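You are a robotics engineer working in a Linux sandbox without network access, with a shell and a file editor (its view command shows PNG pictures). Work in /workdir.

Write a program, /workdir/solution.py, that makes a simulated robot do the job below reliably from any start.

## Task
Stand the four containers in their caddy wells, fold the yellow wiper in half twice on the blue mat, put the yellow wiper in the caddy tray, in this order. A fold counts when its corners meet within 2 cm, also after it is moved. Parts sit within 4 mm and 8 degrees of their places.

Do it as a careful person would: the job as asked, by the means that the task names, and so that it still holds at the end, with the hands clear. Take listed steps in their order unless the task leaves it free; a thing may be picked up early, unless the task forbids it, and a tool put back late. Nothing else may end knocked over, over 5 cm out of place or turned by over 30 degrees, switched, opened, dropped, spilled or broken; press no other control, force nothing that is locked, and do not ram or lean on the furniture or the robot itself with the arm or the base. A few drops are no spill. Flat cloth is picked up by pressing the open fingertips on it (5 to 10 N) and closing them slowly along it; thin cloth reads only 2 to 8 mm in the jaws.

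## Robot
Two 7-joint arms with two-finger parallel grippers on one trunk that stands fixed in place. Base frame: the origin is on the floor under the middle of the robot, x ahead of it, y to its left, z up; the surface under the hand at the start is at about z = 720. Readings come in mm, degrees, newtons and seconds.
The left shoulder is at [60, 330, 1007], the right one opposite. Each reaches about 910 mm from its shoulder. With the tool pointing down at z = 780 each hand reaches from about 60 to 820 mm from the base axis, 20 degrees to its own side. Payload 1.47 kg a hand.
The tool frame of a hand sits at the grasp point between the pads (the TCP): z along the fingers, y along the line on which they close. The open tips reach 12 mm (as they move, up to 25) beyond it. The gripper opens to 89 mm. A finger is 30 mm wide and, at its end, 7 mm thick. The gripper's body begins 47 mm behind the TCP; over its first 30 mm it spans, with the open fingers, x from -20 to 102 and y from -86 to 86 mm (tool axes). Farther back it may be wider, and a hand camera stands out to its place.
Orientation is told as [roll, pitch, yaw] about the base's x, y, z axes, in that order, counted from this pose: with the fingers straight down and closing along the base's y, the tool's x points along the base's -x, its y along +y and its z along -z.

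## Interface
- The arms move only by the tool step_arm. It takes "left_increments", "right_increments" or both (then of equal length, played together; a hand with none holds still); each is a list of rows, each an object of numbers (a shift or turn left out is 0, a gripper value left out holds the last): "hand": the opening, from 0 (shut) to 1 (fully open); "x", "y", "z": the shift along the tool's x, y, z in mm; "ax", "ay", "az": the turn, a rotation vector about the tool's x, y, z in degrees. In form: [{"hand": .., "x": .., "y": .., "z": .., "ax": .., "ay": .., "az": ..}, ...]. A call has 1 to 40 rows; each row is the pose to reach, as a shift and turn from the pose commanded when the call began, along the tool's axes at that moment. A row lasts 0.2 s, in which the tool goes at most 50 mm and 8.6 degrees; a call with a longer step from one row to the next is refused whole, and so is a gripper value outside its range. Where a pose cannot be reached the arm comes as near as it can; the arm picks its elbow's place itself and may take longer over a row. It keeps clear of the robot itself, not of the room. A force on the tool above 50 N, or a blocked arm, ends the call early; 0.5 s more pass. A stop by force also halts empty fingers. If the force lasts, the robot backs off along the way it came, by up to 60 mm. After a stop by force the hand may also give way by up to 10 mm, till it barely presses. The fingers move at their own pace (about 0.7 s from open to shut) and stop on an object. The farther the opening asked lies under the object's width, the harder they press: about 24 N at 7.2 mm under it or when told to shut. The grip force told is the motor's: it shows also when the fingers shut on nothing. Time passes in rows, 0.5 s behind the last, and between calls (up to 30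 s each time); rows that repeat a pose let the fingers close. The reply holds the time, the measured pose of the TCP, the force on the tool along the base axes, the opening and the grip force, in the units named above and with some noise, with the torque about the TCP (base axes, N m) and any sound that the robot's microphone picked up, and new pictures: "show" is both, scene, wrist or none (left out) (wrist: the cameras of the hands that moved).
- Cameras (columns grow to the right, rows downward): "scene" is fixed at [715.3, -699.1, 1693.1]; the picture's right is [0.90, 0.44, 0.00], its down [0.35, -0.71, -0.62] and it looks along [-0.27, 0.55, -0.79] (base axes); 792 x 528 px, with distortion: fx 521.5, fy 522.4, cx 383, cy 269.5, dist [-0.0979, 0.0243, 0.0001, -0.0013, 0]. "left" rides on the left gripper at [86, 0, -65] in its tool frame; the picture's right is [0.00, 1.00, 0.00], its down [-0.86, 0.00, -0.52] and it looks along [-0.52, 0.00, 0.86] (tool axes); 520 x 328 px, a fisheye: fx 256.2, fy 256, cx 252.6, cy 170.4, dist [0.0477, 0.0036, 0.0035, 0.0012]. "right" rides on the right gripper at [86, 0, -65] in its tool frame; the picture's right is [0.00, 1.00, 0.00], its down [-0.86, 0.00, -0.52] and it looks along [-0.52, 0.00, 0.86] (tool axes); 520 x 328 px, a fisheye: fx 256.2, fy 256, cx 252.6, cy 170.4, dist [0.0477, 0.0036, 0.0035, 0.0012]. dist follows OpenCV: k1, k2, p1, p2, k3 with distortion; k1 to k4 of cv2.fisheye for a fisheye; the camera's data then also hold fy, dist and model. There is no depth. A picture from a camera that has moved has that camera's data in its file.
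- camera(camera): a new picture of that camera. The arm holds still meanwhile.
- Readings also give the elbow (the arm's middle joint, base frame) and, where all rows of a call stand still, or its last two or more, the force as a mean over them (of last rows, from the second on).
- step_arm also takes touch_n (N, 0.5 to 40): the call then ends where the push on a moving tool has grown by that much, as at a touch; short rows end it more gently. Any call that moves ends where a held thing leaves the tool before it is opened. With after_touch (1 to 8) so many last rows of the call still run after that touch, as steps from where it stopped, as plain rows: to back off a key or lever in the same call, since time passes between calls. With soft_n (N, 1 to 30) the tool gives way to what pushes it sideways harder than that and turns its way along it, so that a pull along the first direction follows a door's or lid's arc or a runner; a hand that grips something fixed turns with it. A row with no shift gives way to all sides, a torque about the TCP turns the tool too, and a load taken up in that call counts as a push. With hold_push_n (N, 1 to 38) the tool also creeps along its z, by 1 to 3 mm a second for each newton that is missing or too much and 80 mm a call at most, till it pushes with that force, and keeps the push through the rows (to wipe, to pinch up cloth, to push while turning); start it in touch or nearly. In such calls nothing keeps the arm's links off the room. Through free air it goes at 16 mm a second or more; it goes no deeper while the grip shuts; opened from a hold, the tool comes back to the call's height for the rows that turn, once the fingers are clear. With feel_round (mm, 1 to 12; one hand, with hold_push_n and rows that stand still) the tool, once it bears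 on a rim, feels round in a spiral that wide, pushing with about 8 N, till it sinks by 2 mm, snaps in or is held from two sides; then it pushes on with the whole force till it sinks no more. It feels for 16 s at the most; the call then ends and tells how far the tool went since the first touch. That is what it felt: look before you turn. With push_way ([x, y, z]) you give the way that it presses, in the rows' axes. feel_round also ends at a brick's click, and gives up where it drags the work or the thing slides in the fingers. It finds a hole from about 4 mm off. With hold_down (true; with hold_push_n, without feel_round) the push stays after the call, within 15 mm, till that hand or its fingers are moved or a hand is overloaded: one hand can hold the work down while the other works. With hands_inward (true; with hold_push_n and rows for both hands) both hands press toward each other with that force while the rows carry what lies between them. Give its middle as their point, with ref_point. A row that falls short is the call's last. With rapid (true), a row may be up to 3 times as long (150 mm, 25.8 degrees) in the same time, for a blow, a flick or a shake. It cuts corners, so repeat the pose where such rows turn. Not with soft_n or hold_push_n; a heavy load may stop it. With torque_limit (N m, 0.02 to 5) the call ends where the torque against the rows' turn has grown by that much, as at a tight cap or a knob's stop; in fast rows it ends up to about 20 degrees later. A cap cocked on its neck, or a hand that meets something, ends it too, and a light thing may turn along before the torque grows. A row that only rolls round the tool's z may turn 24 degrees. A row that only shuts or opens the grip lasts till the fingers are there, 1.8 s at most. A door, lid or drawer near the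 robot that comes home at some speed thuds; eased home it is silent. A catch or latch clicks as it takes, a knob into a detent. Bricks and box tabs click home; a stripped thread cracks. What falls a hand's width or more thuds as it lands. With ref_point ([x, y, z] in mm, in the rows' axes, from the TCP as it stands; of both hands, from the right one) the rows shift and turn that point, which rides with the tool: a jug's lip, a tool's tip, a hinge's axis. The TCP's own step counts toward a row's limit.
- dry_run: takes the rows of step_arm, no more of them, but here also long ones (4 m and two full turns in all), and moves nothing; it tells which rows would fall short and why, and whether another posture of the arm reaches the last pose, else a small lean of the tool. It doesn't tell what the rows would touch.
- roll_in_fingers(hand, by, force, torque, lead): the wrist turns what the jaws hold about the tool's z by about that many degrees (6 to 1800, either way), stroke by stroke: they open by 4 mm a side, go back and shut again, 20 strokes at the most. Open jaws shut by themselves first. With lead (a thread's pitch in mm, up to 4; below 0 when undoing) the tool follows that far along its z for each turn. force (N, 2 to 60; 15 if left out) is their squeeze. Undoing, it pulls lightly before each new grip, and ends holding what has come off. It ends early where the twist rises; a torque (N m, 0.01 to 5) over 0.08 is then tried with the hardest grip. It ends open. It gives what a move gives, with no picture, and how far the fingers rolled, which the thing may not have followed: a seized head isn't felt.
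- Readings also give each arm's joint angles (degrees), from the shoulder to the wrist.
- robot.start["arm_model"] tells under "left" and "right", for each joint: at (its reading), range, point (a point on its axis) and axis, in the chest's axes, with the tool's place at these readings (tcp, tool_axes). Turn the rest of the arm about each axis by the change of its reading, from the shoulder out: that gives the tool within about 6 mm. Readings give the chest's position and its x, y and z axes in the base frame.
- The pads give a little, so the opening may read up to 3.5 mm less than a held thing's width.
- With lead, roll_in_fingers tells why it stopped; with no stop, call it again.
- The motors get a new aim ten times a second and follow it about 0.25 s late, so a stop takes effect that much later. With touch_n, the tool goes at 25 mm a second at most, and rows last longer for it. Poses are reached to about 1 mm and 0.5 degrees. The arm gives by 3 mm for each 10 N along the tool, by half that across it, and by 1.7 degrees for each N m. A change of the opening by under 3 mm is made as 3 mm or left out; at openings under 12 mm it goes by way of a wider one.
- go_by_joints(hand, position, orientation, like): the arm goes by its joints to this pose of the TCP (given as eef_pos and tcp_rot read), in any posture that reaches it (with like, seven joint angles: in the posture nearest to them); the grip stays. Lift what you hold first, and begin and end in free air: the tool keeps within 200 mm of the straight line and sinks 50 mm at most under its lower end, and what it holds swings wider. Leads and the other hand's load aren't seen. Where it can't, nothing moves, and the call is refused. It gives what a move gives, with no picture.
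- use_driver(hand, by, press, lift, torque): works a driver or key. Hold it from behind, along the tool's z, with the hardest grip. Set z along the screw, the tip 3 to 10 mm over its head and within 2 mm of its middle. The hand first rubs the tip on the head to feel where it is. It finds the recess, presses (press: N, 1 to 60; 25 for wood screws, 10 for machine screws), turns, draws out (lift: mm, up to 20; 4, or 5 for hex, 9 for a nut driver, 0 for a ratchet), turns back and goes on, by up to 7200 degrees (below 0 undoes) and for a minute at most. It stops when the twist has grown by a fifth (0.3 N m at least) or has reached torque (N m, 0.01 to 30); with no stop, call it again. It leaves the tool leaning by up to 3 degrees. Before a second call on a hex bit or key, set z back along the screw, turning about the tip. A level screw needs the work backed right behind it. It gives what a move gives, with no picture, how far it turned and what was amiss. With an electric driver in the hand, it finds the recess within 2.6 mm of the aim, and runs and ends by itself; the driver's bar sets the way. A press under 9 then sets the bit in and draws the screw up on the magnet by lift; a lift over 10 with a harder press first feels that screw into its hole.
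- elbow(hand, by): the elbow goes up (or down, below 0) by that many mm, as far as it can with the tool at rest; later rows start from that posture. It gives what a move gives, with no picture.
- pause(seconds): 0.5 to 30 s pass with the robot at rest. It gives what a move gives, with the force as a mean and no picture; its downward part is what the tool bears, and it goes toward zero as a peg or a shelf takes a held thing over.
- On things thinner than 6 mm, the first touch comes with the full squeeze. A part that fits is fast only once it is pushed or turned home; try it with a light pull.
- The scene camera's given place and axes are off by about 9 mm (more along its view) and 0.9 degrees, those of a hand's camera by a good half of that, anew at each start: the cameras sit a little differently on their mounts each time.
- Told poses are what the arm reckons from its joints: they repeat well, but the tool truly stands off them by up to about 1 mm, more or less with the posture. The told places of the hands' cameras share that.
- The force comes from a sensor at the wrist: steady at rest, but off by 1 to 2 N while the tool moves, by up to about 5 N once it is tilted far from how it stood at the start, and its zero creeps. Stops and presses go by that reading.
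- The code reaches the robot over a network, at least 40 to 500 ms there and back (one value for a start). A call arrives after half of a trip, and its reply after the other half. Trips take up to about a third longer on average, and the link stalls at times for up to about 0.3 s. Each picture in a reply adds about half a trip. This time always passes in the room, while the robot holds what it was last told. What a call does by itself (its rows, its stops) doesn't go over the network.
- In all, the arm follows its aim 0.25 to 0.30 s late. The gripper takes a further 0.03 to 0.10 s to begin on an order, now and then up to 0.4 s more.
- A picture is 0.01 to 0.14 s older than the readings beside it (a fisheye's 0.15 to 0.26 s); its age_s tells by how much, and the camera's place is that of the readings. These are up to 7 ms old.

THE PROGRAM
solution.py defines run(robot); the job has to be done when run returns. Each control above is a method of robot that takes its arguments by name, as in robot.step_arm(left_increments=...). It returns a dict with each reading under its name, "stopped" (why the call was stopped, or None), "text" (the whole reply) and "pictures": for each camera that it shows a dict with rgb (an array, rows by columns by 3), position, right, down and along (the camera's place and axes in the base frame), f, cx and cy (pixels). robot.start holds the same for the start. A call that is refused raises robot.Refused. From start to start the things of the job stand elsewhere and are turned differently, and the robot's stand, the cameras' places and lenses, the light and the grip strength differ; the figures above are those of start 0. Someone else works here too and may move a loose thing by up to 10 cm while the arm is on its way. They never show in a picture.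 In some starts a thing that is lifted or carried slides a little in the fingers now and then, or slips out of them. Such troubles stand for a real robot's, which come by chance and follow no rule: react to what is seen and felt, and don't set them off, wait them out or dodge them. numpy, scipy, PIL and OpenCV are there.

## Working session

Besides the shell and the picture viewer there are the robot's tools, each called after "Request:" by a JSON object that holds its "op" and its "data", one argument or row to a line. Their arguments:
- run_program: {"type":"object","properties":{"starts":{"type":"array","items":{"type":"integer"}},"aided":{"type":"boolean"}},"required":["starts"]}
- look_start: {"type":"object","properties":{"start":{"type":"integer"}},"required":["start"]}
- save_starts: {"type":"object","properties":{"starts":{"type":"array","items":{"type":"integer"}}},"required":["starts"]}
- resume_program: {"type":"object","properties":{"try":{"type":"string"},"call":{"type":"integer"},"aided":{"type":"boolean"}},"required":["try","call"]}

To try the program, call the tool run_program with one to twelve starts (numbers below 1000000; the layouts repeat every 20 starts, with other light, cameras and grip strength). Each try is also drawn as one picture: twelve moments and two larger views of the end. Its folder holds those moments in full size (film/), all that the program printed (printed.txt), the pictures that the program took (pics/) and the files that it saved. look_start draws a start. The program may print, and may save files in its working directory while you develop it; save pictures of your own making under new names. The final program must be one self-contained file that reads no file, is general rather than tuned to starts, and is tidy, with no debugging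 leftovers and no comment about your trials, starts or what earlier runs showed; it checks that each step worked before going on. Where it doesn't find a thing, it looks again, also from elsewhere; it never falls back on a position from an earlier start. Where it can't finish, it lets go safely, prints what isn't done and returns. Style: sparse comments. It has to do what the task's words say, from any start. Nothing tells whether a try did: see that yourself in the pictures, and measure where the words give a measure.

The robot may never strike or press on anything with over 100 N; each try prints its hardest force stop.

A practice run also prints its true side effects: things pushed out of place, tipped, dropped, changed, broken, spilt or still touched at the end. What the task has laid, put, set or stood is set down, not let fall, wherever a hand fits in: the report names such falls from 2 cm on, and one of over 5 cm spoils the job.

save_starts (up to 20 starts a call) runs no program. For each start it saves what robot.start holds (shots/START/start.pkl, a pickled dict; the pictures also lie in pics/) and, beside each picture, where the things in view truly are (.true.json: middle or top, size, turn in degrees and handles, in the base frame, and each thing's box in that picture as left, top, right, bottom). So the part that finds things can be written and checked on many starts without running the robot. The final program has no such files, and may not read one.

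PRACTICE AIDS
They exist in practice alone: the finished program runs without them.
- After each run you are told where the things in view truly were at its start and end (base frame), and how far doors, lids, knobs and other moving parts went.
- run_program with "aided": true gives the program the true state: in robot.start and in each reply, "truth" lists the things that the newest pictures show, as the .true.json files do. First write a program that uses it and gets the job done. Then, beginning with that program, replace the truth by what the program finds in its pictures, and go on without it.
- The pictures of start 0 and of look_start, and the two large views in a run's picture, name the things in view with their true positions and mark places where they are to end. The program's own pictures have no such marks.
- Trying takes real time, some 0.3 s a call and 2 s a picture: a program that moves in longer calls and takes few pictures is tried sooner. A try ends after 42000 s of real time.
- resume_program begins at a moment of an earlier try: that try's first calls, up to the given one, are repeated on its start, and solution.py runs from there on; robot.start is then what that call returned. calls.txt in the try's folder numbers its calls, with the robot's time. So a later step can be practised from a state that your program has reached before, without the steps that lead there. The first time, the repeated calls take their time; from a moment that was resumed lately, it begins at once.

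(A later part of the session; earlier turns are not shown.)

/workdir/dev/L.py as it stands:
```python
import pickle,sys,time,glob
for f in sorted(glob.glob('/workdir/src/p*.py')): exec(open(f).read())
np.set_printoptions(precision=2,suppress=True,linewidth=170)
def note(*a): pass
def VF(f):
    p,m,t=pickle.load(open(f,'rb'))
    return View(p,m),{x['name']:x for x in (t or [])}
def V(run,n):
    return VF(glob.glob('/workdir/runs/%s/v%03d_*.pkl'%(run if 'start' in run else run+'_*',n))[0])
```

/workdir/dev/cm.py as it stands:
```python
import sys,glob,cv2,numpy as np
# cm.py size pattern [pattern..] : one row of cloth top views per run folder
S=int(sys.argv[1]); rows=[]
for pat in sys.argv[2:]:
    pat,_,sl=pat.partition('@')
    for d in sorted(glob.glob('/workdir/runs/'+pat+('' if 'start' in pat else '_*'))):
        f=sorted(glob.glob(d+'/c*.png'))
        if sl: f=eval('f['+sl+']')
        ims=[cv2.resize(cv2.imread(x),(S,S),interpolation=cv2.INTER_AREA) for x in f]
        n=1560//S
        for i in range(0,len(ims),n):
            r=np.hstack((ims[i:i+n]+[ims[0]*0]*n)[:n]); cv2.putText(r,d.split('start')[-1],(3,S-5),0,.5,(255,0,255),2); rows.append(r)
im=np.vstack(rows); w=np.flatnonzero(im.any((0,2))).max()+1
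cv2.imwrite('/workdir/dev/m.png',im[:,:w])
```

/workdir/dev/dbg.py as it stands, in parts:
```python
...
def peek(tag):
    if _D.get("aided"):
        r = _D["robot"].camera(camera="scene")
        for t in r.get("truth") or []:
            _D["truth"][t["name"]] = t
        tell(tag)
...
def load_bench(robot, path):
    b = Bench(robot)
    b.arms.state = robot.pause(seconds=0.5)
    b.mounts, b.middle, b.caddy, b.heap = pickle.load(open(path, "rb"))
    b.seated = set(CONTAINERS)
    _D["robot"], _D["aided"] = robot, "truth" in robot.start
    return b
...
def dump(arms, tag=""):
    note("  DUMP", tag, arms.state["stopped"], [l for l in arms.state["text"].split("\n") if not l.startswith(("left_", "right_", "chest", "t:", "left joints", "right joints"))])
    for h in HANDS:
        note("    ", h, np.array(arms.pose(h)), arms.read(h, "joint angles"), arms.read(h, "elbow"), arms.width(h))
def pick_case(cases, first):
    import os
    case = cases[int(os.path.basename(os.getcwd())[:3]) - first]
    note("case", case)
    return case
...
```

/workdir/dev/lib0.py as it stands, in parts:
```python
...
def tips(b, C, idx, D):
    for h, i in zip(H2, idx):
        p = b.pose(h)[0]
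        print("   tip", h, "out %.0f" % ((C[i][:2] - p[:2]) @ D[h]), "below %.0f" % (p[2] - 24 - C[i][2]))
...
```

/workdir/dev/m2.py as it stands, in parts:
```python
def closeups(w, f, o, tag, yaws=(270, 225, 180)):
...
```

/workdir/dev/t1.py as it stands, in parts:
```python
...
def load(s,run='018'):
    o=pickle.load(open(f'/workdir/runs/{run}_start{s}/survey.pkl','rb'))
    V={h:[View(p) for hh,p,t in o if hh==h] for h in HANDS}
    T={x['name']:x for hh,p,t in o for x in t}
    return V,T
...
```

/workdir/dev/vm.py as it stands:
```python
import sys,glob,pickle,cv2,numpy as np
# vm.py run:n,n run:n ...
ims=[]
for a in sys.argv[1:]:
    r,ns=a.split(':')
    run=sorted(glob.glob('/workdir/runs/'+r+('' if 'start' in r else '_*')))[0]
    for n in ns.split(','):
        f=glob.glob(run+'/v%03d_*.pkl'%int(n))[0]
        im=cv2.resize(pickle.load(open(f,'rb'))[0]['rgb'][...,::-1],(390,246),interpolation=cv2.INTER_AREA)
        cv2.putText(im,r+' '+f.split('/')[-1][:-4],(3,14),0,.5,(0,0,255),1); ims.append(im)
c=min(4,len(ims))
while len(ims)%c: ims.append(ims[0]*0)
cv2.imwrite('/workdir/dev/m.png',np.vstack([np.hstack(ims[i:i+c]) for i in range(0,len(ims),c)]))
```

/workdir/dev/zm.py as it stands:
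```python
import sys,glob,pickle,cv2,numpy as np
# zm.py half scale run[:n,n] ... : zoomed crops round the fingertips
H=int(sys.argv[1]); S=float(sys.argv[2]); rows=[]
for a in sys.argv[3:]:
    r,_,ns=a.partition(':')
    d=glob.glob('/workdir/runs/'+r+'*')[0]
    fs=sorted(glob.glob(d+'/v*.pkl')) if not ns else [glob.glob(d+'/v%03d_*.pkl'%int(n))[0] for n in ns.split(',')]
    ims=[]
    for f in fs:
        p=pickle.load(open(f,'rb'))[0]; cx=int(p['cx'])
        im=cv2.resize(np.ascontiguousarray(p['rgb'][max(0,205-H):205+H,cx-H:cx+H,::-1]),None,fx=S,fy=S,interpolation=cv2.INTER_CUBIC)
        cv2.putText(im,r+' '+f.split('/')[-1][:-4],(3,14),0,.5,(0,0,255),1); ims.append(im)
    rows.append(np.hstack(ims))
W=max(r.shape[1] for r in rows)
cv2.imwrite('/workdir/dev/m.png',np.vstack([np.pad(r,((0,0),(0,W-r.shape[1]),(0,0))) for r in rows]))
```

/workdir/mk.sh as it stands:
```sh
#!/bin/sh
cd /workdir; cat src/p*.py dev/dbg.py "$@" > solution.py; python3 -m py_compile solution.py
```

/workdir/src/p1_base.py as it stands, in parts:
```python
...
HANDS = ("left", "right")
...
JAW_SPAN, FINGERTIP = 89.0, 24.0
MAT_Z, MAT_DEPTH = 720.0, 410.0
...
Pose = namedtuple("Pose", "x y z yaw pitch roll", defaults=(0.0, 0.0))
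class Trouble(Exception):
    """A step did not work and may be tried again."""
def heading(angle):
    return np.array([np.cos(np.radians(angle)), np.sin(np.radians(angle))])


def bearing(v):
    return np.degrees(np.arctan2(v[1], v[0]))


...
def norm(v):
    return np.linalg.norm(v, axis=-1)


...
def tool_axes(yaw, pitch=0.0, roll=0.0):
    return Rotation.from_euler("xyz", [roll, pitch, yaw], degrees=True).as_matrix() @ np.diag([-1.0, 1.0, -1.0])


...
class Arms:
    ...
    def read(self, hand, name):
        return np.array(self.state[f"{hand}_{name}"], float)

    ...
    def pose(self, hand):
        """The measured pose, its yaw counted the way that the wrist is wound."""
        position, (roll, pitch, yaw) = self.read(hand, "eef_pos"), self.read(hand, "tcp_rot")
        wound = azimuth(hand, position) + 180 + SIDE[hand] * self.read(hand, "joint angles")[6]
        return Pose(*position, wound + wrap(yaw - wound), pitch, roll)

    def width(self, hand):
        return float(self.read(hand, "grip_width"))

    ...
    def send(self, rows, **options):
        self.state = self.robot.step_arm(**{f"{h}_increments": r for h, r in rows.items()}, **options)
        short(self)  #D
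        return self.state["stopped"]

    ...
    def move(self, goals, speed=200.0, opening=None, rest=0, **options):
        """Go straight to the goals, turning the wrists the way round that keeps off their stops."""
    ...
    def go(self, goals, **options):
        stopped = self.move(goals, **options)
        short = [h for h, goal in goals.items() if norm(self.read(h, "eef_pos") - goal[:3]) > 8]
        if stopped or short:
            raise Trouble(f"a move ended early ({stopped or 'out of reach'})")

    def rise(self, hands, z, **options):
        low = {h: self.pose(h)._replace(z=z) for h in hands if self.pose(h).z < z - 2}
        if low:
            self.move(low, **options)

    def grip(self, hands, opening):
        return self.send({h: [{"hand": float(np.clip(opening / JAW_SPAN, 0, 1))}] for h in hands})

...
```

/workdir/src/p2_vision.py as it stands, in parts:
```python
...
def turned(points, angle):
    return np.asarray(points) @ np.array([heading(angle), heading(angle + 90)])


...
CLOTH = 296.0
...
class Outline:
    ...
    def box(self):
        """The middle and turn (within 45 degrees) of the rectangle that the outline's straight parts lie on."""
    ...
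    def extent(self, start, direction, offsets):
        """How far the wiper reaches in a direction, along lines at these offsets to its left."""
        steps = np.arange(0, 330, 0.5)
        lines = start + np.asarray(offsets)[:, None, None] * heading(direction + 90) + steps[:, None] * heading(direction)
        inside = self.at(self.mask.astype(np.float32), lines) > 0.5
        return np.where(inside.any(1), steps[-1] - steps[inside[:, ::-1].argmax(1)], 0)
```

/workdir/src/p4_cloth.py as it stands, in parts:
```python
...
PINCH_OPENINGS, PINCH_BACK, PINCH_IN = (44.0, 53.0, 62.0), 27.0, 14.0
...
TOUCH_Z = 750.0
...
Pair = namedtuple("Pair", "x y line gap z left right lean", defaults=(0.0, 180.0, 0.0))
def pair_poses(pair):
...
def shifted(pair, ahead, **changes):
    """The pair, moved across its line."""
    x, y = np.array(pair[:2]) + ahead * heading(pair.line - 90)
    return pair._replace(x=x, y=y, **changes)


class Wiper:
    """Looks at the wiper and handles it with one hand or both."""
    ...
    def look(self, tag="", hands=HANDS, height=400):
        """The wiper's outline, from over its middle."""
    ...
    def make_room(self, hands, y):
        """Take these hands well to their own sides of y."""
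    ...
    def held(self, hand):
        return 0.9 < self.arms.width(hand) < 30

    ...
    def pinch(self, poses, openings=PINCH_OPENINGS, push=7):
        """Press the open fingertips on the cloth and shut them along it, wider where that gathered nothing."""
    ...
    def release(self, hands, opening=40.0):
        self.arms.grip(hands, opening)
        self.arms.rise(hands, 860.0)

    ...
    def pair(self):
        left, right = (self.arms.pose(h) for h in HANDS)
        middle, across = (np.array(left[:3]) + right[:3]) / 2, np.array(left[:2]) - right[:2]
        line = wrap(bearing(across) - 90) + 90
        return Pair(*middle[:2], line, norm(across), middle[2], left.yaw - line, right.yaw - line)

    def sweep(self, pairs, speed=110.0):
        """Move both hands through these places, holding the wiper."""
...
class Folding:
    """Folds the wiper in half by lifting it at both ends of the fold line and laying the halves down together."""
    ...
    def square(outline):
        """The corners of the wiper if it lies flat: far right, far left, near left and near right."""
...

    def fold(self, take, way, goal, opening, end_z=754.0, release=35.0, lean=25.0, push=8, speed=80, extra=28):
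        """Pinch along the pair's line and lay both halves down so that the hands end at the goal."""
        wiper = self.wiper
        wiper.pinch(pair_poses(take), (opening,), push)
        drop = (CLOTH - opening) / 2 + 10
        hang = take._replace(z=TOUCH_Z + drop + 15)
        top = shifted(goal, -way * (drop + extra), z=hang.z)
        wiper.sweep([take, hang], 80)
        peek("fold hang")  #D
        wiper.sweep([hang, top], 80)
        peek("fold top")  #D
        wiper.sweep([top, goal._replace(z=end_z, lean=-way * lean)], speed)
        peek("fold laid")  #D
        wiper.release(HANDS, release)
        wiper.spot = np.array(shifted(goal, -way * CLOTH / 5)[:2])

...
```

```bash
cd /workdir; cat runs/04[678]_start4/log.txt | grep -v "T start"| cut -c1-200; python3 dev/vm.py 046:1,5,6,7 047:1,2,3,4 048:1,2,3
```

```text
case {'kind': 'worm', 'step': 30, 'z': 750.5}
  pinch 44 {'right': (3.2, 23.9, 746.8)}
  worm 104.75 5.50
  worm 74.50 4.90
  worm 44.25 4.30
  worm 14.00 4.10
  SHORT left hand : row 9 (row 9: the arm would meet the other arm; short by 31.0 mm and 7.0 degrees) [[401, 240, 913, 52, 0, 0], [514, 164, 751, 202, 0, 0]] t 449.60
TROUBLE a move ended early (out of reach)
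  DUMP  None ['left hand out of reach, approached as far as the arm can: row 9 (row 9: the arm would meet the other arm; short by 31.0 mm and 7.0 degrees)']
     left [401.  240.5 912.9  51.8   0.   -0.2] [  48.4  -22.5  -32.4  145.2  -14.5   54.8 -101.8] [  33.9  402.1 1295.1] 39.70
     right [513.9 164.3 750.8 202.    0.   -0.1] [-100.6  -72.7  119.5   66.5   61.2   71.8    0.3] [ 158.   -56.2 1069. ] 4.10
case {'kind': 'peel', 'back': 18, 'inset': 6, 'tilt': 0}
  SHORT left hand : row 9 (row 9: the arm would meet the other arm; short by 8.0 mm and 2.0 degrees) [[401, 220, 907, 47, 0, 0], [511, 163, 879, 202, 0, 0]] t 411.10
TROUBLE a move ended early (out of reach)
  DUMP  None ['left hand out of reach, approached as far as the arm can: row 9 (row 9: the arm would meet the other arm; short by 8.0 mm and 2.0 degrees)']
     left [401.4 220.2 907.3  46.8  -0.1   0.2] [  51.1  -19.9  -32.1  144.3  -13.2   53.6 -104.6] [  45.   393.  1298.2] 43.50
     right [511.  163.3 879.4 202.4   0.   -0.3] [-100.6  -62.5  115.    62.7   54.3   83.1    2.7] [ 157.1  -73.  1123.2] 43.50
case {'kind': 'plain', 'inset': 4, 'tilt': 8}
  SHORT left hand : row 9 (row 9: the arm would meet the other arm; short by 8.0 mm and 2.0 degrees) [[402, 218, 907, 46, 0, 0], [506, 125, 880, 225, -6, 6]] t 401.20
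TROUBLE a move ended early (out of reach)
  DUMP  None ['left hand out of reach, approached as far as the arm can: row 9 (row 9: the arm would meet the other arm; short by 8.0 mm and 2.0 degrees)']
     left [402.2 218.  907.   46.5   0.    0.1] [  51.6  -19.7  -32.4  144.2  -13.    53.5 -104.9] [  46.9  392.1 1297.9] 43.50
     right [505.6 125.  879.6 224.7  -6.1   6.4] [-108.2  -50.8  138.5   66.3   24.6   78.6  -10.6] [ 171.9 -102.1 1162.1] 43.50Traceback (most recent call last):
  File "/workdir/dev/vm.py", line 8, in <module>
    f=glob.glob(run+'/v%03d_*.pkl'%int(n))[0]
      ~~~~~~~~~~~~~~~~~~~~~~~~~~~~~~~~~~~~^^^
IndexError: list index out of range
```

View /workdir/dev/m.png

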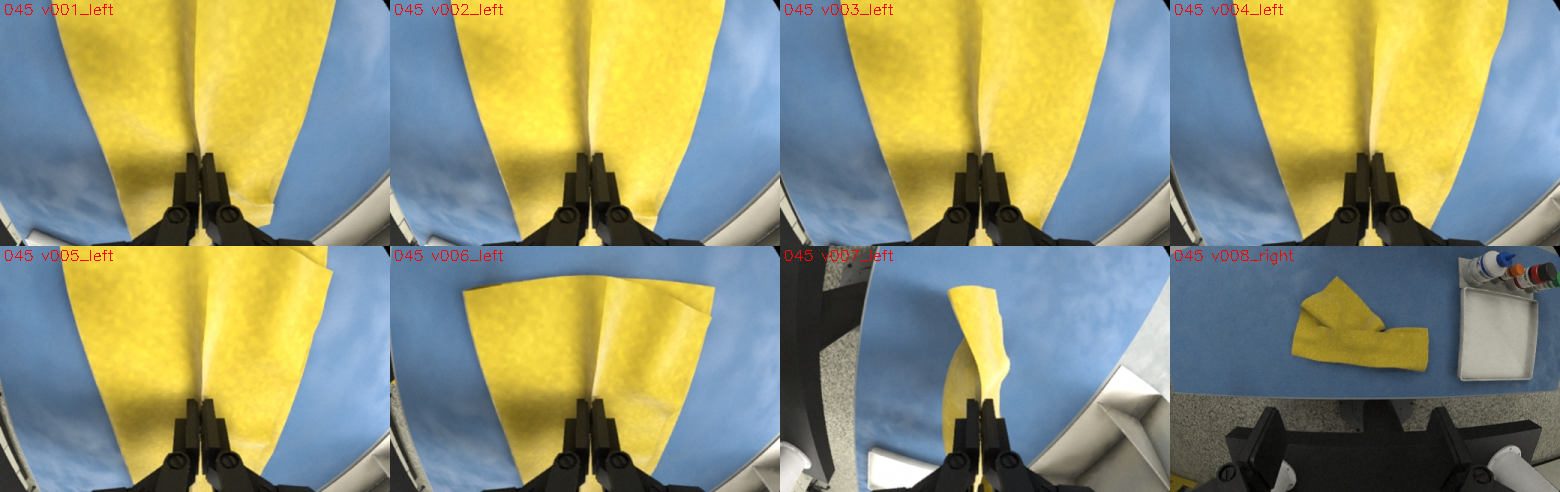

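```bash
cd /workdir; python3 - <<'E'
s=open('src/p4_cloth.py').read()
i=s.index('    def fold(self, take')
s=s[:i]+'''    def fold(self, way, goal):
        """Lift the pinched fold line till both halves hang, and lay them down so that the hands end at the goal."""
        wiper = self.wiper
        take = wiper.pair()
        hang = take._replace(z=TOUCH_Z + 151)
        wiper.sweep([take, hang], 80)
        peek("fold hang")  #D
        wiper.sweep([hang, shifted(goal, -way * 164, z=hang.z, lean=0), goal], 80)
        peek("fold laid")  #D
        wiper.release(HANDS, 35)
        wiper.spot = np.array(shifted(goal, -way * CLOTH / 5)[:2])

    def first(self, tips):
        left, right = (tips[1] + tips[2]) / 2, (tips[0] + tips[3]) / 2
        take = Pair(*(left + right) / 2, bearing(left - right), norm(left - right) - 2 * PINCH_IN, TOUCH_Z, 180, 180)
        centre = take._replace(x=max(420, self.wiper.near_edge + 176), y=self.wiper.lane, line=20)
        self.wiper.pinch(pair_poses(take), (44.0,), 8)
        self.fold(1, shifted(centre, 62, z=754.0, lean=-25))

    def strip(self, outline):
        """The middle, direction, length and width of the folded wiper."""
        middle, turn = outline.box()
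        reach = np.array([np.median(outline.extent(middle, turn + a, np.linspace(-50, 50, 11))) for a in (0, 90, 180, 270)])
        middle = middle + turned((reach[:2] - reach[2:]) / 2, turn)
        note("  strip", middle, turn, reach[:2] + reach[2:])  #D
        return middle, turn, reach[:2] + reach[2:]

    def nip(self, hand, pose):
        """Shut the fingers on a pleat that stands already, without pressing on the mat."""
        arms = self.arms
        if arms.pose(hand).z > 800:
            arms.rise([hand], 880.0)
            arms.go({hand: pose._replace(z=880.0)}, opening=40, speed=240)
            arms.go({hand: pose._replace(z=780.0)})
        arms.go({hand: pose}, speed=100)
        arms.send({hand: [{"hand": opening / JAW_SPAN} for opening in (31.0, 22.0, 14.0, 0.0)]})
        note("  nip", hand, arms.width(hand))  #D

    def second(self, outline, lean=0.0, end_z=751.0):
        """Raise a pleat where the two layers join, walk it across to the open edge and fold along it."""
        wiper, arms = self.wiper, self.arms
        middle, turn, size = self.strip(outline)
        take = Pair(*middle, turn + 90, 122, TOUCH_Z + 0.5, 180, 0)
        poses = pair_poses(take)
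        steps = [poses["left"]._replace(x=x, y=y) for x, y in np.linspace(poses["right"][:2], poses["left"][:2], 5)]
        wiper.make_room(["right"], poses["right"].y)
        wiper.pinch({"left": steps[0]}, (44.0,), 8)
        for step in steps[1:]:
            arms.move({"left": arms.pose("left")._replace(z=step.z + 3)})
            arms.grip(["left"], 40)
            self.nip("left", step)
        self.nip("right", poses["right"])
        self.fold(-1, take._replace(x=max(wiper.near_edge + 85, 360), y=wiper.lane, line=90, z=end_z, lean=lean))

    def store(self, outline, inset=6.0, lean=25.0, yaw=270, way=1, dz=0.0):
        """Lift the folded wiper by its fold, so that its layers hang straight, and lay it in the tray."""
        wiper, arms = self.wiper, self.arms
        start, heads, size = self.strip(outline)
        take = Pose(*(start + turned([inset - size[0] / 2, 0], heads)), TOUCH_Z + dz, heads + yaw)
        tray, turn = self.bench.caddy[:2], self.bench.caddy[2]
        wiper.make_room(["left"], take.y)
        self.nip("right", take)
        self.bench.look("right")  #D
        arms.move({"right": Pose(*(take[:2] + 100 * heading(heads)), 905, take.yaw)}, speed=70)
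        peek("lifted")  #D
        for spot, z, roll in (((-10, 200), 905, 0), ((-10, 85), 900, 0), ((-10, 78), 880, 0), ((-10, -66), 758, lean)):
            arms.go({"right": Pose(*(tray + turned(spot, turn)), z, turn + 180, 0, -roll)}, speed=80)
            peek("store")  #D
            if not wiper.held("right"):
                raise Trouble("the wiper slipped out")
        wiper.release(["right"], 35)
        wiper.spot = tray
'''
open('src/p4_cloth.py','w').write(s)
E
cat > dev/m3.py <<'E'
def run(robot):
    b = load_bench(robot, "/workdir/runs/022_start4/bench.pkl")
    w = Wiper(b); f = Folding(w); w.spot = np.array([440., 100.])
    try:
        f.first(f.square(w.look("flat")))
        robot.pause(seconds=0.5)
        o = w.look("once")
        f.second(o)
        robot.pause(seconds=0.5)
        o = w.look("twice"); closeups(w, f, o, "twice", (270,))
        f.store(o)
        o = w.look("tray", ["right"]); f.strip(o)
    except Trouble as t:
        note("TROUBLE", t); dump(b.arms)
E
python3 - <<'E'
exec(open('/workdir/dev/L.py').read())
print(tool_axes(180,0,-25)[:,2], tool_axes(*pair_poses(Pair(400,0,90,122,750,180,0,25))['left'][3:])[:,2])
E
./mk.sh dev/m3.py
```

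```text
[ 0.    0.42 -0.91] [ 0.42 -0.   -0.91]
```

Request:
{"op": "resume_program", "data": {
  "try": "022_start4",
  "call": 198,
  "aided": true
}}

```text
start 4: the program crashed; ended at 497 s after 57 calls; force stops 0; side effects: none; picture: runs/049_start4/film.png
truly, at the start (base frame, mm): rinse bottle middle [343.0, 574.0, 790.0], turned -36.0 degrees; swab canister middle [376.0, 434.0, 773.0], turned 156.0 degrees; duster can middle [426.0, 246.0, 782.0], turned -12.0 degrees; lens fluid vial middle [636.0, 189.0, 764.0], turned 6.0 degrees; yellow wiper middle [407.0, 59.0, 734.0], its own corners [[439.0, 111.0, 721.0], [511.0, 81.0, 739.0], [327.0, -43.0, 721.0], [357.0, 141.0, 721.0]], 33% lying open; blue mat top [480.0, 70.0, 720.0], turned -90.0 degrees; caddy tray top [420.0, -240.0, 724.0], turned -90.0 degrees; wipe-down caddy middle [456.0, -240.0, 737.0], turned -90.0 degrees; laser line leaflet middle [791.0, 50.0, 853.0], turned 90.0 degrees
truly, at the end (base frame, mm): rinse bottle middle [561.0, -158.0, 794.0], turned -37.0 degrees; swab canister middle [560.0, -335.0, 777.0], turned 156.0 degrees; duster can middle [561.0, -276.0, 786.0], turned -11.0 degrees; lens fluid vial middle [560.0, -220.0, 768.0], turned 7.0 degrees; yellow wiper middle [421.0, 94.0, 726.0], its own corners [[470.0, 154.0, 721.0], [464.0, 172.0, 721.0], [492.0, 170.0, 721.0], [506.0, 151.0, 721.0]], 28% lying open; blue mat top [480.0, 70.0, 720.0], turned -90.0 degrees; caddy tray top [420.0, -240.0, 724.0], turned -90.0 degrees
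Traceback (most recent call last):
  File "solution.py", line 1595, in run
    o = w.look("twice"); closeups(w, f, o, "twice", (270,))
                         ^^^^^^^^
NameError: name 'closeups' is not defined
```

```bash
cd /workdir; cat runs/049_start4/log.txt | cut -c1-200; grep pause runs/049_start4/calls.txt | tail -3; python3 dev/vm.py 049:2,3,4,5,6 046:1,3,5
```

```text
  T v1 flat [[588,-48,721],[291,-47,722],[291,250,721],[584,245,723]] d [297,297,293,293,421,414] 1.00
  square [[587.0, -46.0], [583.0, 244.0], [291.0, 248.0], [293.0, -45.0]] [289.9 291.9 293.  293.9] [416.8 409.6] 0.98
  pinch 44.00 {'left': (2.3, 24.1, 746.1), 'right': (2.3, 23.9, 746.3)}
  T fold hang [[445,-50,737],[443,-46,739],[437,251,740],[442,245,740]] d [5,297,8,295,301,291] 0.08
  T fold laid [[285,109,725],[286,127,723],[566,227,721],[560,217,721]] d [18,297,12,295,305,288] 0.50
  T v2 once [[285,109,725],[286,128,722],[566,227,721],[560,217,721]] d [19,297,12,295,305,288] 0.52
  strip [447.6 107. ] 20.05 [300. 147.]
  pinch 44.00 {'left': (2.9, 23.9, 746.7)}
  nip left 4.30
  nip left 3.20
  nip left 4.30
  nip left 3.50
  nip right 4.30
  T fold hang [[414,146,739],[415,162,754],[429,175,755],[442,162,739]] d [22,19,24,32,36,31] 0.08
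  T fold laid [[460,154,721],[452,172,721],[479,169,721],[493,153,727]] d [20,27,22,34,24,46] 0.24
  T v3 twice [[470,154,721],[464,172,721],[492,170,721],[506,151,721]] d [19,28,24,36,27,47] 0.28
199 366.2 s pause
213 394.0 s pause
250 487.5 s pauseTraceback (most recent call last):
  File "/workdir/dev/vm.py", line 8, in <module>
    f=glob.glob(run+'/v%03d_*.pkl'%int(n))[0]
      ~~~~~~~~~~~~~~~~~~~~~~~~~~~~~~~~~~~~^^^
IndexError: list index out of range
```

View /workdir/dev/m.png

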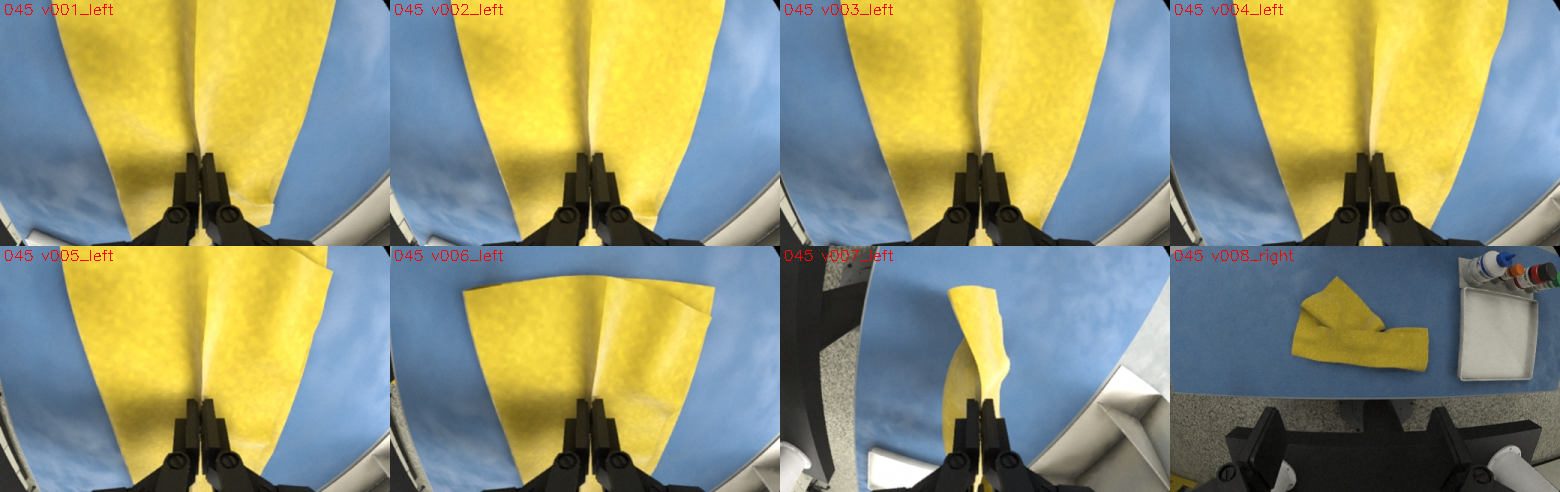

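```bash
cd /workdir; python3 - <<'E'
s=open('dev/vm.py').read()
s=s.replace("        f=glob.glob(run+'/v%03d_*.pkl'%int(n))[0]\n","        f=glob.glob(run+'/v%03d_*.pkl'%int(n))\n        if not f: continue\n        f=f[0]\n")
open('dev/vm.py','w').write(s)
m=open('dev/m2.py').read(); i=m.index('def run(')
open('dev/dbg.py','a').write(m[:i]); open('dev/m2.py','w').write(m[i:])
E
grep -h "T hang" runs/044_start*/log.txt | cut -c1-90 | sed -n '3,14p'; python3 dev/zm.py 110 1.4 046 && cp dev/m.png /tmp/a.png; python3 dev/cm.py 450 049_start4; python3 - <<'E'
import cv2,numpy as np
a=cv2.imread('/tmp/a.png'); b=cv2.imread('/workdir/dev/m.png'); W=max(a.shape[1],b.shape[1])
cv2.imwrite('/workdir/dev/m.png',np.vstack([np.pad(r,((0,0),(0,W-r.shape[1]),(0,0))) for r in (a,b)]))
E
```

```text
  T hang [[362,131,831],[367,-106,923],[350,-35,923],[349,214,1030]] d [254,73,271,216,190
  T hang [[426,-161,1016],[407,-84,990],[405,122,1018],[417,55,866]] d [83,208,167,263,284
  T hang [[425,74,1036],[460,178,824],[417,-97,795],[445,-111,1024]] d [239,280,231,186,29
  T hang [[320,178,817],[324,145,1015],[320,-146,1017],[326,-106,786]] d [201,291,235,286,
  T hang [[493,150,1017],[492,135,783],[482,-156,785],[497,-138,1007]] d [234,291,223,288,
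  T hang [[323,151,783],[324,147,1016],[322,-151,1017],[318,-135,790]] d [233,298,228,286,
  T hang [[510,145,1018],[505,122,785],[496,-170,799],[517,-138,1027]] d [234,292,231,283,
  T hang [[533,-147,1028],[533,140,1024],[454,141,816],[529,-113,793]] d [287,222,266,237,
  T hang [[530,-150,1018],[526,144,1017],[448,130,802],[535,-121,791]] d [294,229,266,229,
  T hang [[530,-146,1018],[528,145,1017],[523,174,807],[528,-104,792]] d [291,212,278,230,
  T hang [[528,-147,1018],[526,146,1016],[505,173,810],[521,-98,798]] d [293,209,272,225,3
  T hang [[528,-147,1018],[525,147,1015],[513,172,807],[524,-102,798]] d [294,210,274,225,
```

View /workdir/dev/m.png

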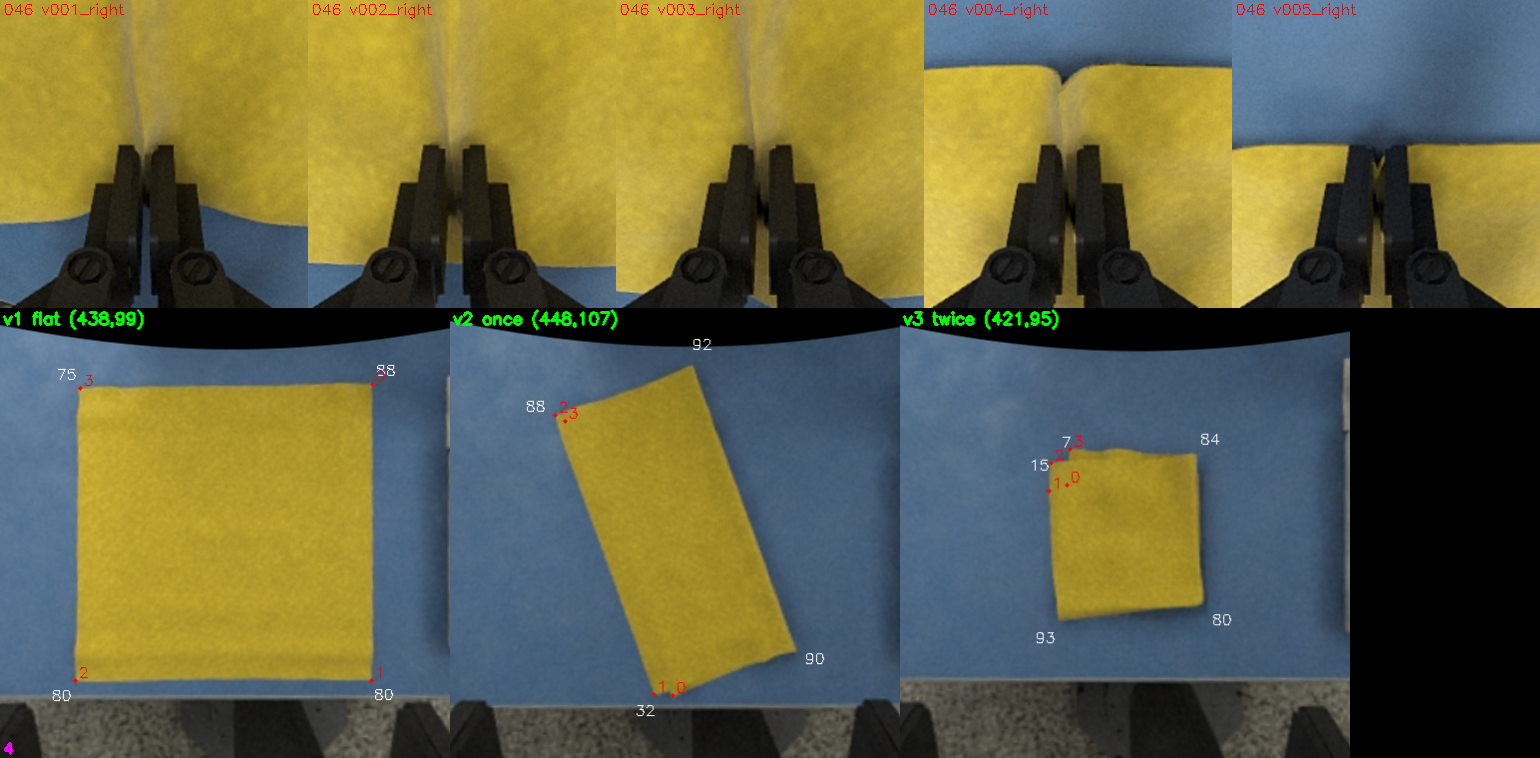

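```bash
cd /workdir; python3 - <<'E'
import re,glob,numpy as np
S=[]
for f in glob.glob('runs/0[234]*/log.txt'):
    for l in open(f):
        m=re.match(r'\s+T v\d+ \S+ (\[\[.*?\]\]) .*?\] (\d\.\d\d)',l)
        if m and float(m.group(2))>0.85:
            C=np.array(eval(m.group(1))); S+=list(np.linalg.norm(C-np.roll(C,1,0),axis=1))
h,e=np.histogram(S,np.arange(200,306,3)); print({int(a):int(b) for a,b in zip(e,h) if b})
E
python3 - <<'E'
import pickle,cv2,numpy as np,glob
ims=[]
for r,n,box in (('044_start7',70,(0,150,280,250)),('044_start8',65,(0,150,280,250)),('044_start3',51,(0,140,280,240))):
    p=pickle.load(open(glob.glob('/workdir/runs/%s/v%03d_*'%(r,n))[0],'rb'))[0]['rgb']
    ims.append(cv2.resize(np.ascontiguousarray(p[box[1]:box[3]-30,box[0]:box[2],::-1]),None,fx=4,fy=4,interpolation=cv2.INTER_CUBIC))
cv2.imwrite('/workdir/dev/m.png',np.vstack(ims))
E
which gcc cc g++; python3 -c "import numba" ; python3 -c "import mujoco"
```

```text
{203: 1, 209: 1, 230: 2, 233: 1, 236: 1, 239: 3, 242: 1, 245: 1, 248: 1, 251: 2, 254: 2, 257: 2, 260: 1, 263: 2, 266: 2, 269: 1, 272: 2, 275: 2, 278: 6, 281: 12, 284: 11, 287: 19, 290: 24, 293: 55, 296: 31}which: no gcc in (/usr/local/sbin:/usr/local/bin:/usr/sbin:/usr/bin:/sbin:/bin)
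which: no cc in (/usr/local/sbin:/usr/local/bin:/usr/sbin:/usr/bin:/sbin:/bin)
which: no g++ in (/usr/local/sbin:/usr/local/bin:/usr/sbin:/usr/bin:/sbin:/bin)
Traceback (most recent call last):
  File "<string>", line 1, in <module>
    import numba
ModuleNotFoundError: No module named 'numba'
```

View /workdir/dev/m.png

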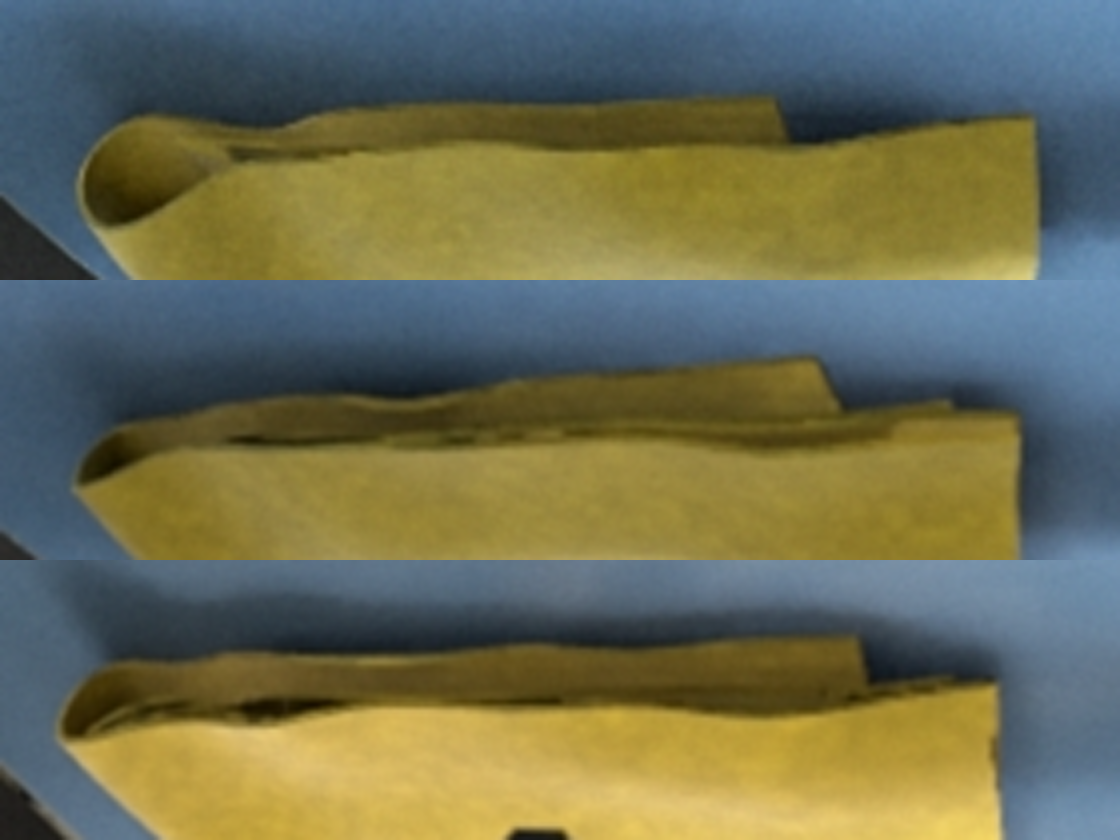

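```bash
cd /workdir; python3 - <<'E'
s=open('src/p4_cloth.py').read()
i=s.index('    def fold(self, way'); j=s.index('    def strip(')
s=s[:i]+'''    def fold(self, way, goal, path):
        """Lift the pinched fold line till both halves hang, and lay them down so that the fingertips end at the goal."""
        wiper = self.wiper
        take = wiper.pair()
        hang = take._replace(z=TOUCH_Z + 151)
        wiper.sweep([take, hang], 80)
        peek("fold hang")  #D
        pairs = [shifted(goal, way * (FINGERTIP * np.sin(np.radians(lean)) - back), lean=-way * lean,
                         z=MAT_Z + height + FINGERTIP * np.cos(np.radians(lean))) for back, height, lean in path]
        for a, b in zip([hang] + pairs, pairs):
            wiper.sweep([a, b], 80)
            peek("fold")  #D
        wiper.release(HANDS, 22)
        wiper.spot = np.array(shifted(goal, -way * CLOTH / 5)[:2])

    def first(self, tips, path):
        left, right = (tips[1] + tips[2]) / 2, (tips[0] + tips[3]) / 2
        take = Pair(*(left + right) / 2, bearing(left - right), norm(left - right) - 2 * PINCH_IN, TOUCH_Z, 180, 180)
        centre = take._replace(x=max(450, self.wiper.near_edge + 200), y=self.wiper.lane, line=15)
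        self.wiper.pinch(pair_poses(take), (44.0,), 8)
        self.fold(1, shifted(centre, 62), path)

'''+s[j:]
open('src/p4_cloth.py','w').write(s)
E
cat > dev/m3.py <<'E'
CASES = [((230, 150, 25), (200, 115, 25), (140, 105, 25), (0, 12, 25)),
         ((180, 150, 45), (0, 22, 45)),
         ((230, 150, 0), (200, 115, 0), (140, 105, 0), (0, 22, 45))]
def run(robot):
    case = pick_case(CASES, 50)
    b = load_bench(robot, "/workdir/runs/022_start4/bench.pkl")
    w = Wiper(b); f = Folding(w); w.spot = np.array([440., 100.])
    try:
        f.first(np.array([[587.0, -46.0], [583.0, 244.0], [291.0, 248.0], [293.0, -45.0]]), case)
        peek("once")
    except Trouble as t:
        note("TROUBLE", t); dump(b.arms)
E
./mk.sh dev/m3.py
```

```text
(no output)
```

Request:
{"op": "resume_program", "data": {
  "try": "022_start4",
  "call": 198,
  "aided": true
}}

```text
start 4: the program ran to its end; ended at 396 s after 18 calls; force stops 0; side effects: none; picture: runs/050_start4/film.png
truly, at the start (base frame, mm): rinse bottle middle [343.0, 574.0, 790.0], turned -36.0 degrees; swab canister middle [376.0, 434.0, 773.0], turned 156.0 degrees; duster can middle [426.0, 246.0, 782.0], turned -12.0 degrees; lens fluid vial middle [636.0, 189.0, 764.0], turned 6.0 degrees; yellow wiper middle [407.0, 59.0, 734.0], its own corners [[439.0, 111.0, 721.0], [511.0, 81.0, 739.0], [327.0, -43.0, 721.0], [357.0, 141.0, 721.0]], 33% lying open; blue mat top [480.0, 70.0, 720.0], turned -90.0 degrees; caddy tray top [420.0, -240.0, 724.0], turned -90.0 degrees; wipe-down caddy middle [456.0, -240.0, 737.0], turned -90.0 degrees; laser line leaflet middle [791.0, 50.0, 853.0], turned 90.0 degrees
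truly, at the end (base frame, mm): rinse bottle middle [561.0, -158.0, 794.0], turned -37.0 degrees; swab canister middle [560.0, -335.0, 777.0], turned 156.0 degrees; duster can middle [561.0, -276.0, 786.0], turned -11.0 degrees; lens fluid vial middle [560.0, -220.0, 768.0], turned 7.0 degrees; yellow wiper middle [474.0, 100.0, 723.0], its own corners [[312.0, 127.0, 721.0], [315.0, 130.0, 724.0], [601.0, 208.0, 722.0], [598.0, 202.0, 721.0]], 52% lying open; blue mat top [480.0, 70.0, 720.0], turned -90.0 degrees; caddy tray top [420.0, -240.0, 724.0], turned -90.0 degrees; laser line leaflet middle [791.0, 50.0, 853.0], turned 90.0 degrees; wipe-down caddy middle [456.0, -240.0, 737.0], turned -90.0 degrees; beam shield middle [920.0, 355.0, 775.0], turned 180.0 degrees; slide mount middle [941.0, -230.0, 756.0], turned 180.0 degrees
```

Request:
{"op": "resume_program", "data": {
  "try": "022_start4",
  "call": 198,
  "aided": true
}}

```text
start 4: the program ran to its end; ended at 394 s after 14 calls; force stops 0; side effects: none; picture: runs/051_start4/film.png
truly, at the start (base frame, mm): rinse bottle middle [343.0, 574.0, 790.0], turned -36.0 degrees; swab canister middle [376.0, 434.0, 773.0], turned 156.0 degrees; duster can middle [426.0, 246.0, 782.0], turned -12.0 degrees; lens fluid vial middle [636.0, 189.0, 764.0], turned 6.0 degrees; yellow wiper middle [407.0, 59.0, 734.0], its own corners [[439.0, 111.0, 721.0], [511.0, 81.0, 739.0], [327.0, -43.0, 721.0], [357.0, 141.0, 721.0]], 33% lying open; blue mat top [480.0, 70.0, 720.0], turned -90.0 degrees; caddy tray top [420.0, -240.0, 724.0], turned -90.0 degrees; wipe-down caddy middle [456.0, -240.0, 737.0], turned -90.0 degrees; laser line leaflet middle [791.0, 50.0, 853.0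], turned 90.0 degrees
truly, at the end (base frame, mm): rinse bottle middle [561.0, -158.0, 794.0], turned -37.0 degrees; swab canister middle [560.0, -335.0, 777.0], turned 156.0 degrees; duster can middle [561.0, -276.0, 786.0], turned -11.0 degrees; lens fluid vial middle [560.0, -220.0, 768.0], turned 7.0 degrees; yellow wiper middle [476.0, 97.0, 723.0], its own corners [[312.0, 124.0, 721.0], [317.0, 130.0, 724.0], [604.0, 204.0, 722.0], [598.0, 199.0, 721.0]], 52% lying open; blue mat top [480.0, 70.0, 720.0], turned -90.0 degrees; caddy tray top [420.0, -240.0, 724.0], turned -90.0 degrees; laser line leaflet middle [791.0, 50.0, 853.0], turned 90.0 degrees; wipe-down caddy middle [456.0, -240.0, 737.0], turned -90.0 degrees; beam shield middle [920.0, 355.0, 775.0], turned 180.0 degrees; slide mount middle [941.0, -230.0, 756.0], turned 180.0 degrees
```

Request:
{"op": "resume_program", "data": {
  "try": "022_start4",
  "call": 198,
  "aided": true
}}

```text
start 4: the program ran to its end; ended at 396 s after 18 calls; force stops 0; side effects: none; picture: runs/052_start4/film.png
truly, at the start (base frame, mm): rinse bottle middle [343.0, 574.0, 790.0], turned -36.0 degrees; swab canister middle [376.0, 434.0, 773.0], turned 156.0 degrees; duster can middle [426.0, 246.0, 782.0], turned -12.0 degrees; lens fluid vial middle [636.0, 189.0, 764.0], turned 6.0 degrees; yellow wiper middle [407.0, 59.0, 734.0], its own corners [[439.0, 111.0, 721.0], [511.0, 81.0, 739.0], [327.0, -43.0, 721.0], [357.0, 141.0, 721.0]], 33% lying open; blue mat top [480.0, 70.0, 720.0], turned -90.0 degrees; caddy tray top [420.0, -240.0, 724.0], turned -90.0 degrees; wipe-down caddy middle [456.0, -240.0, 737.0], turned -90.0 degrees; laser line leaflet middle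 [791.0, 50.0, 853.0], turned 90.0 degrees
truly, at the end (base frame, mm): rinse bottle middle [561.0, -158.0, 794.0], turned -37.0 degrees; swab canister middle [560.0, -335.0, 777.0], turned 156.0 degrees; duster can middle [561.0, -276.0, 786.0], turned -11.0 degrees; lens fluid vial middle [560.0, -220.0, 768.0], turned 7.0 degrees; yellow wiper middle [475.0, 97.0, 723.0], its own corners [[312.0, 125.0, 721.0], [316.0, 128.0, 724.0], [602.0, 205.0, 722.0], [598.0, 199.0, 721.0]], 52% lying open; blue mat top [480.0, 70.0, 720.0], turned -90.0 degrees; caddy tray top [420.0, -240.0, 724.0], turned -90.0 degrees; laser line leaflet middle [791.0, 50.0, 853.0], turned 90.0 degrees; wipe-down caddy middle [456.0, -240.0, 737.0], turned -90.0 degrees; beam shield middle [920.0, 355.0, 775.0], turned 180.0 degrees; slide mount middle [941.0, -230.0, 756.0], turned 180.0 degrees
```

```bash
cd /workdir; cat runs/05[012]_start4/log.txt | cut -c1-200
```

```text
case ((230, 150, 25), (200, 115, 25), (140, 105, 25), (0, 12, 25))
  pinch 44.00 {'left': (2.3, 20.9, 746.3), 'right': (2.3, 23.2, 746.1)}
  T fold hang [[447,-50,738],[445,-45,740],[439,250,740],[445,244,740]] d [6,295,8,294,300,289] 0.08
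  T fold [[286,218,734],[291,223,741],[574,314,739],[568,301,735]] d [10,297,15,294,304,288] 0.11
  T fold [[287,217,721],[289,228,721],[577,308,721],[573,294,721]] d [11,299,15,296,304,292] 0.22
  T fold [[294,193,721],[298,199,722],[581,279,721],[579,267,721]] d [7,294,12,294,300,289] 0.27
  T fold [[312,127,721],[315,130,724],[601,208,722],[598,202,721]] d [5,296,7,296,300,292] 0.50
  T once [[312,127,721],[315,130,724],[601,208,722],[598,202,721]] d [5,296,7,296,300,292] 0.52
case ((180, 150, 45), (0, 22, 45))
  pinch 44.00 {'left': (2.3, 20.9, 746.3), 'right': (2.3, 23.2, 746.1)}
  T fold hang [[447,-50,738],[445,-45,740],[439,250,740],[445,244,740]] d [6,295,8,294,300,289] 0.08
  T fold [[300,168,733],[304,176,744],[588,265,744],[582,250,736]] d [14,298,18,294,304,288] 0.13
  T fold [[312,124,721],[317,130,724],[604,205,722],[598,199,721]] d [8,297,9,296,303,289] 0.50
  T once [[312,124,721],[317,130,724],[604,204,722],[598,199,721]] d [8,296,8,296,303,289] 0.52
case ((230, 150, 0), (200, 115, 0), (140, 105, 0), (0, 22, 45))
  pinch 44.00 {'left': (2.3, 20.9, 746.3), 'right': (2.3, 23.2, 746.1)}
  T fold hang [[447,-50,738],[445,-45,740],[439,250,740],[445,244,740]] d [6,295,8,294,300,289] 0.08
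  T fold [[289,208,734],[295,213,737],[576,305,736],[570,296,736]] d [8,296,11,294,303,287] 0.09
  T fold [[288,207,721],[289,225,721],[579,292,721],[574,287,721]] d [18,298,7,297,303,292] 0.21
  T fold [[295,187,721],[299,195,722],[584,273,721],[580,265,721]] d [9,295,9,295,302,290] 0.24
  T fold [[312,125,721],[316,128,724],[602,206,722],[598,199,721]] d [6,296,8,295,301,291] 0.50
  T once [[312,125,721],[316,128,724],[602,205,722],[598,199,721]] d [6,296,7,295,301,291] 0.52
```

```bash
cd /workdir; python3 - <<'E'
s=open('src/p4_cloth.py').read()
s=s.replace("def second(self, outline, lean=0.0, end_z=751.0):","def second(self, outline, path, count=5, dz=0.5, first=44.0):")
s=s.replace("122, TOUCH_Z + 0.5, 180, 0)","122, TOUCH_Z + dz, 180, 0)").replace('poses["left"][:2], 5)]','poses["left"][:2], count)]')
s=s.replace('''steps[0]}, (44.0,), 8)
''','''steps[0]}, (first,), 8)
        peek("first")  #D
''')
s=s.replace('''        note("  nip", hand, arms.width(hand))  #D''','''        peek("nip %s %.1f" % (hand, arms.width(hand)))  #D''')
s=s.replace("self.fold(-1, take._replace(x=max(wiper.near_edge + 85, 360), y=wiper.lane, line=90, z=end_z, lean=lean))",
 "self.fold(-1, take._replace(x=max(wiper.near_edge + 50, 350), y=wiper.lane, line=90), path)")
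s=s.replace("for spot, z, roll in (((-10, 200), 905, 0), ((-10, 85), 900, 0), ((-10, 78), 880, 0), ((-10, -66), 758, lean)):",
 "for spot, z, roll in (((-10, 200), 905, 0), ((-10, 95), 900, 0), ((-10, 70), 858, 0), ((-10, 40), 850, 0), ((-10, -80), 758, lean)):")
s=s.replace('wiper.release(["right"], 35)','wiper.release(["right"], 22)')
open('src/p4_cloth.py','w').write(s)
E
cat > dev/m3.py <<'E'
P = ((240, 150, 0), (210, 112, 10), (140, 100, 20), (0, 14, 25))
CASES = [dict(path=P), dict(path=P, dz=3.5), dict(path=P, count=3)]
def run(robot):
    case = pick_case(CASES, 53)
    b = load_bench(robot, "/workdir/runs/022_start4/bench.pkl")
    w = Wiper(b); f = Folding(w); w.spot = np.array([474., 100.])
    try:
        f.second(w.look("once"), **case)
        robot.pause(seconds=0.5)
        o = w.look("twice"); closeups(w, f, o, "twice", (270,))
        f.store(o)
        o = w.look("tray", ["right"]); f.strip(o)
    except Trouble as t:
        note("TROUBLE", t); dump(b.arms)
E
./mk.sh dev/m3.py; tail -1 runs/050_start4/calls.txt
```

```text
216 395.6 s camera
```

Request:
{"op": "resume_program", "data": {
  "try": "050_start4",
  "call": 216,
  "aided": true
}}

```text
start 4: the program ran to its end; ended at 489 s after 38 calls; force stops 0; side effects: wk wiper is still touched; picture: runs/053_start4/film.png
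truly, at the start (base frame, mm): rinse bottle middle [343.0, 574.0, 790.0], turned -36.0 degrees; swab canister middle [376.0, 434.0, 773.0], turned 156.0 degrees; duster can middle [426.0, 246.0, 782.0], turned -12.0 degrees; lens fluid vial middle [636.0, 189.0, 764.0], turned 6.0 degrees; yellow wiper middle [407.0, 59.0, 734.0], its own corners [[439.0, 111.0, 721.0], [511.0, 81.0, 739.0], [327.0, -43.0, 721.0], [357.0, 141.0, 721.0]], 33% lying open; blue mat top [480.0, 70.0, 720.0], turned -90.0 degrees; caddy tray top [420.0, -240.0, 724.0], turned -90.0 degrees; wipe-down caddy middle [456.0, -240.0, 737.0], turned -90.0 degrees; laser line leaflet middle [791.0, 50.0, 853.0], turned 90.0 degrees
truly, at the end (base frame, mm): rinse bottle middle [561.0, -158.0, 794.0], turned -37.0 degrees; swab canister middle [560.0, -335.0, 777.0], turned 156.0 degrees; duster can middle [561.0, -276.0, 786.0], turned -11.0 degrees; lens fluid vial middle [560.0, -220.0, 768.0], turned 7.0 degrees; yellow wiper middle [456.0, 164.0, 834.0], its own corners [[457.0, 211.0, 749.0], [445.0, 226.0, 757.0], [466.0, 163.0, 757.0], [464.0, 150.0, 737.0]], 13% lying open; blue mat top [480.0, 70.0, 720.0], turned -90.0 degrees; caddy tray top [420.0, -240.0, 724.0], turned -90.0 degrees; laser line leaflet middle [791.0, 50.0, 853.0], turned 90.0 degrees; wipe-down caddy middle [456.0, -240.0, 737.0], turned -90.0 degrees
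```

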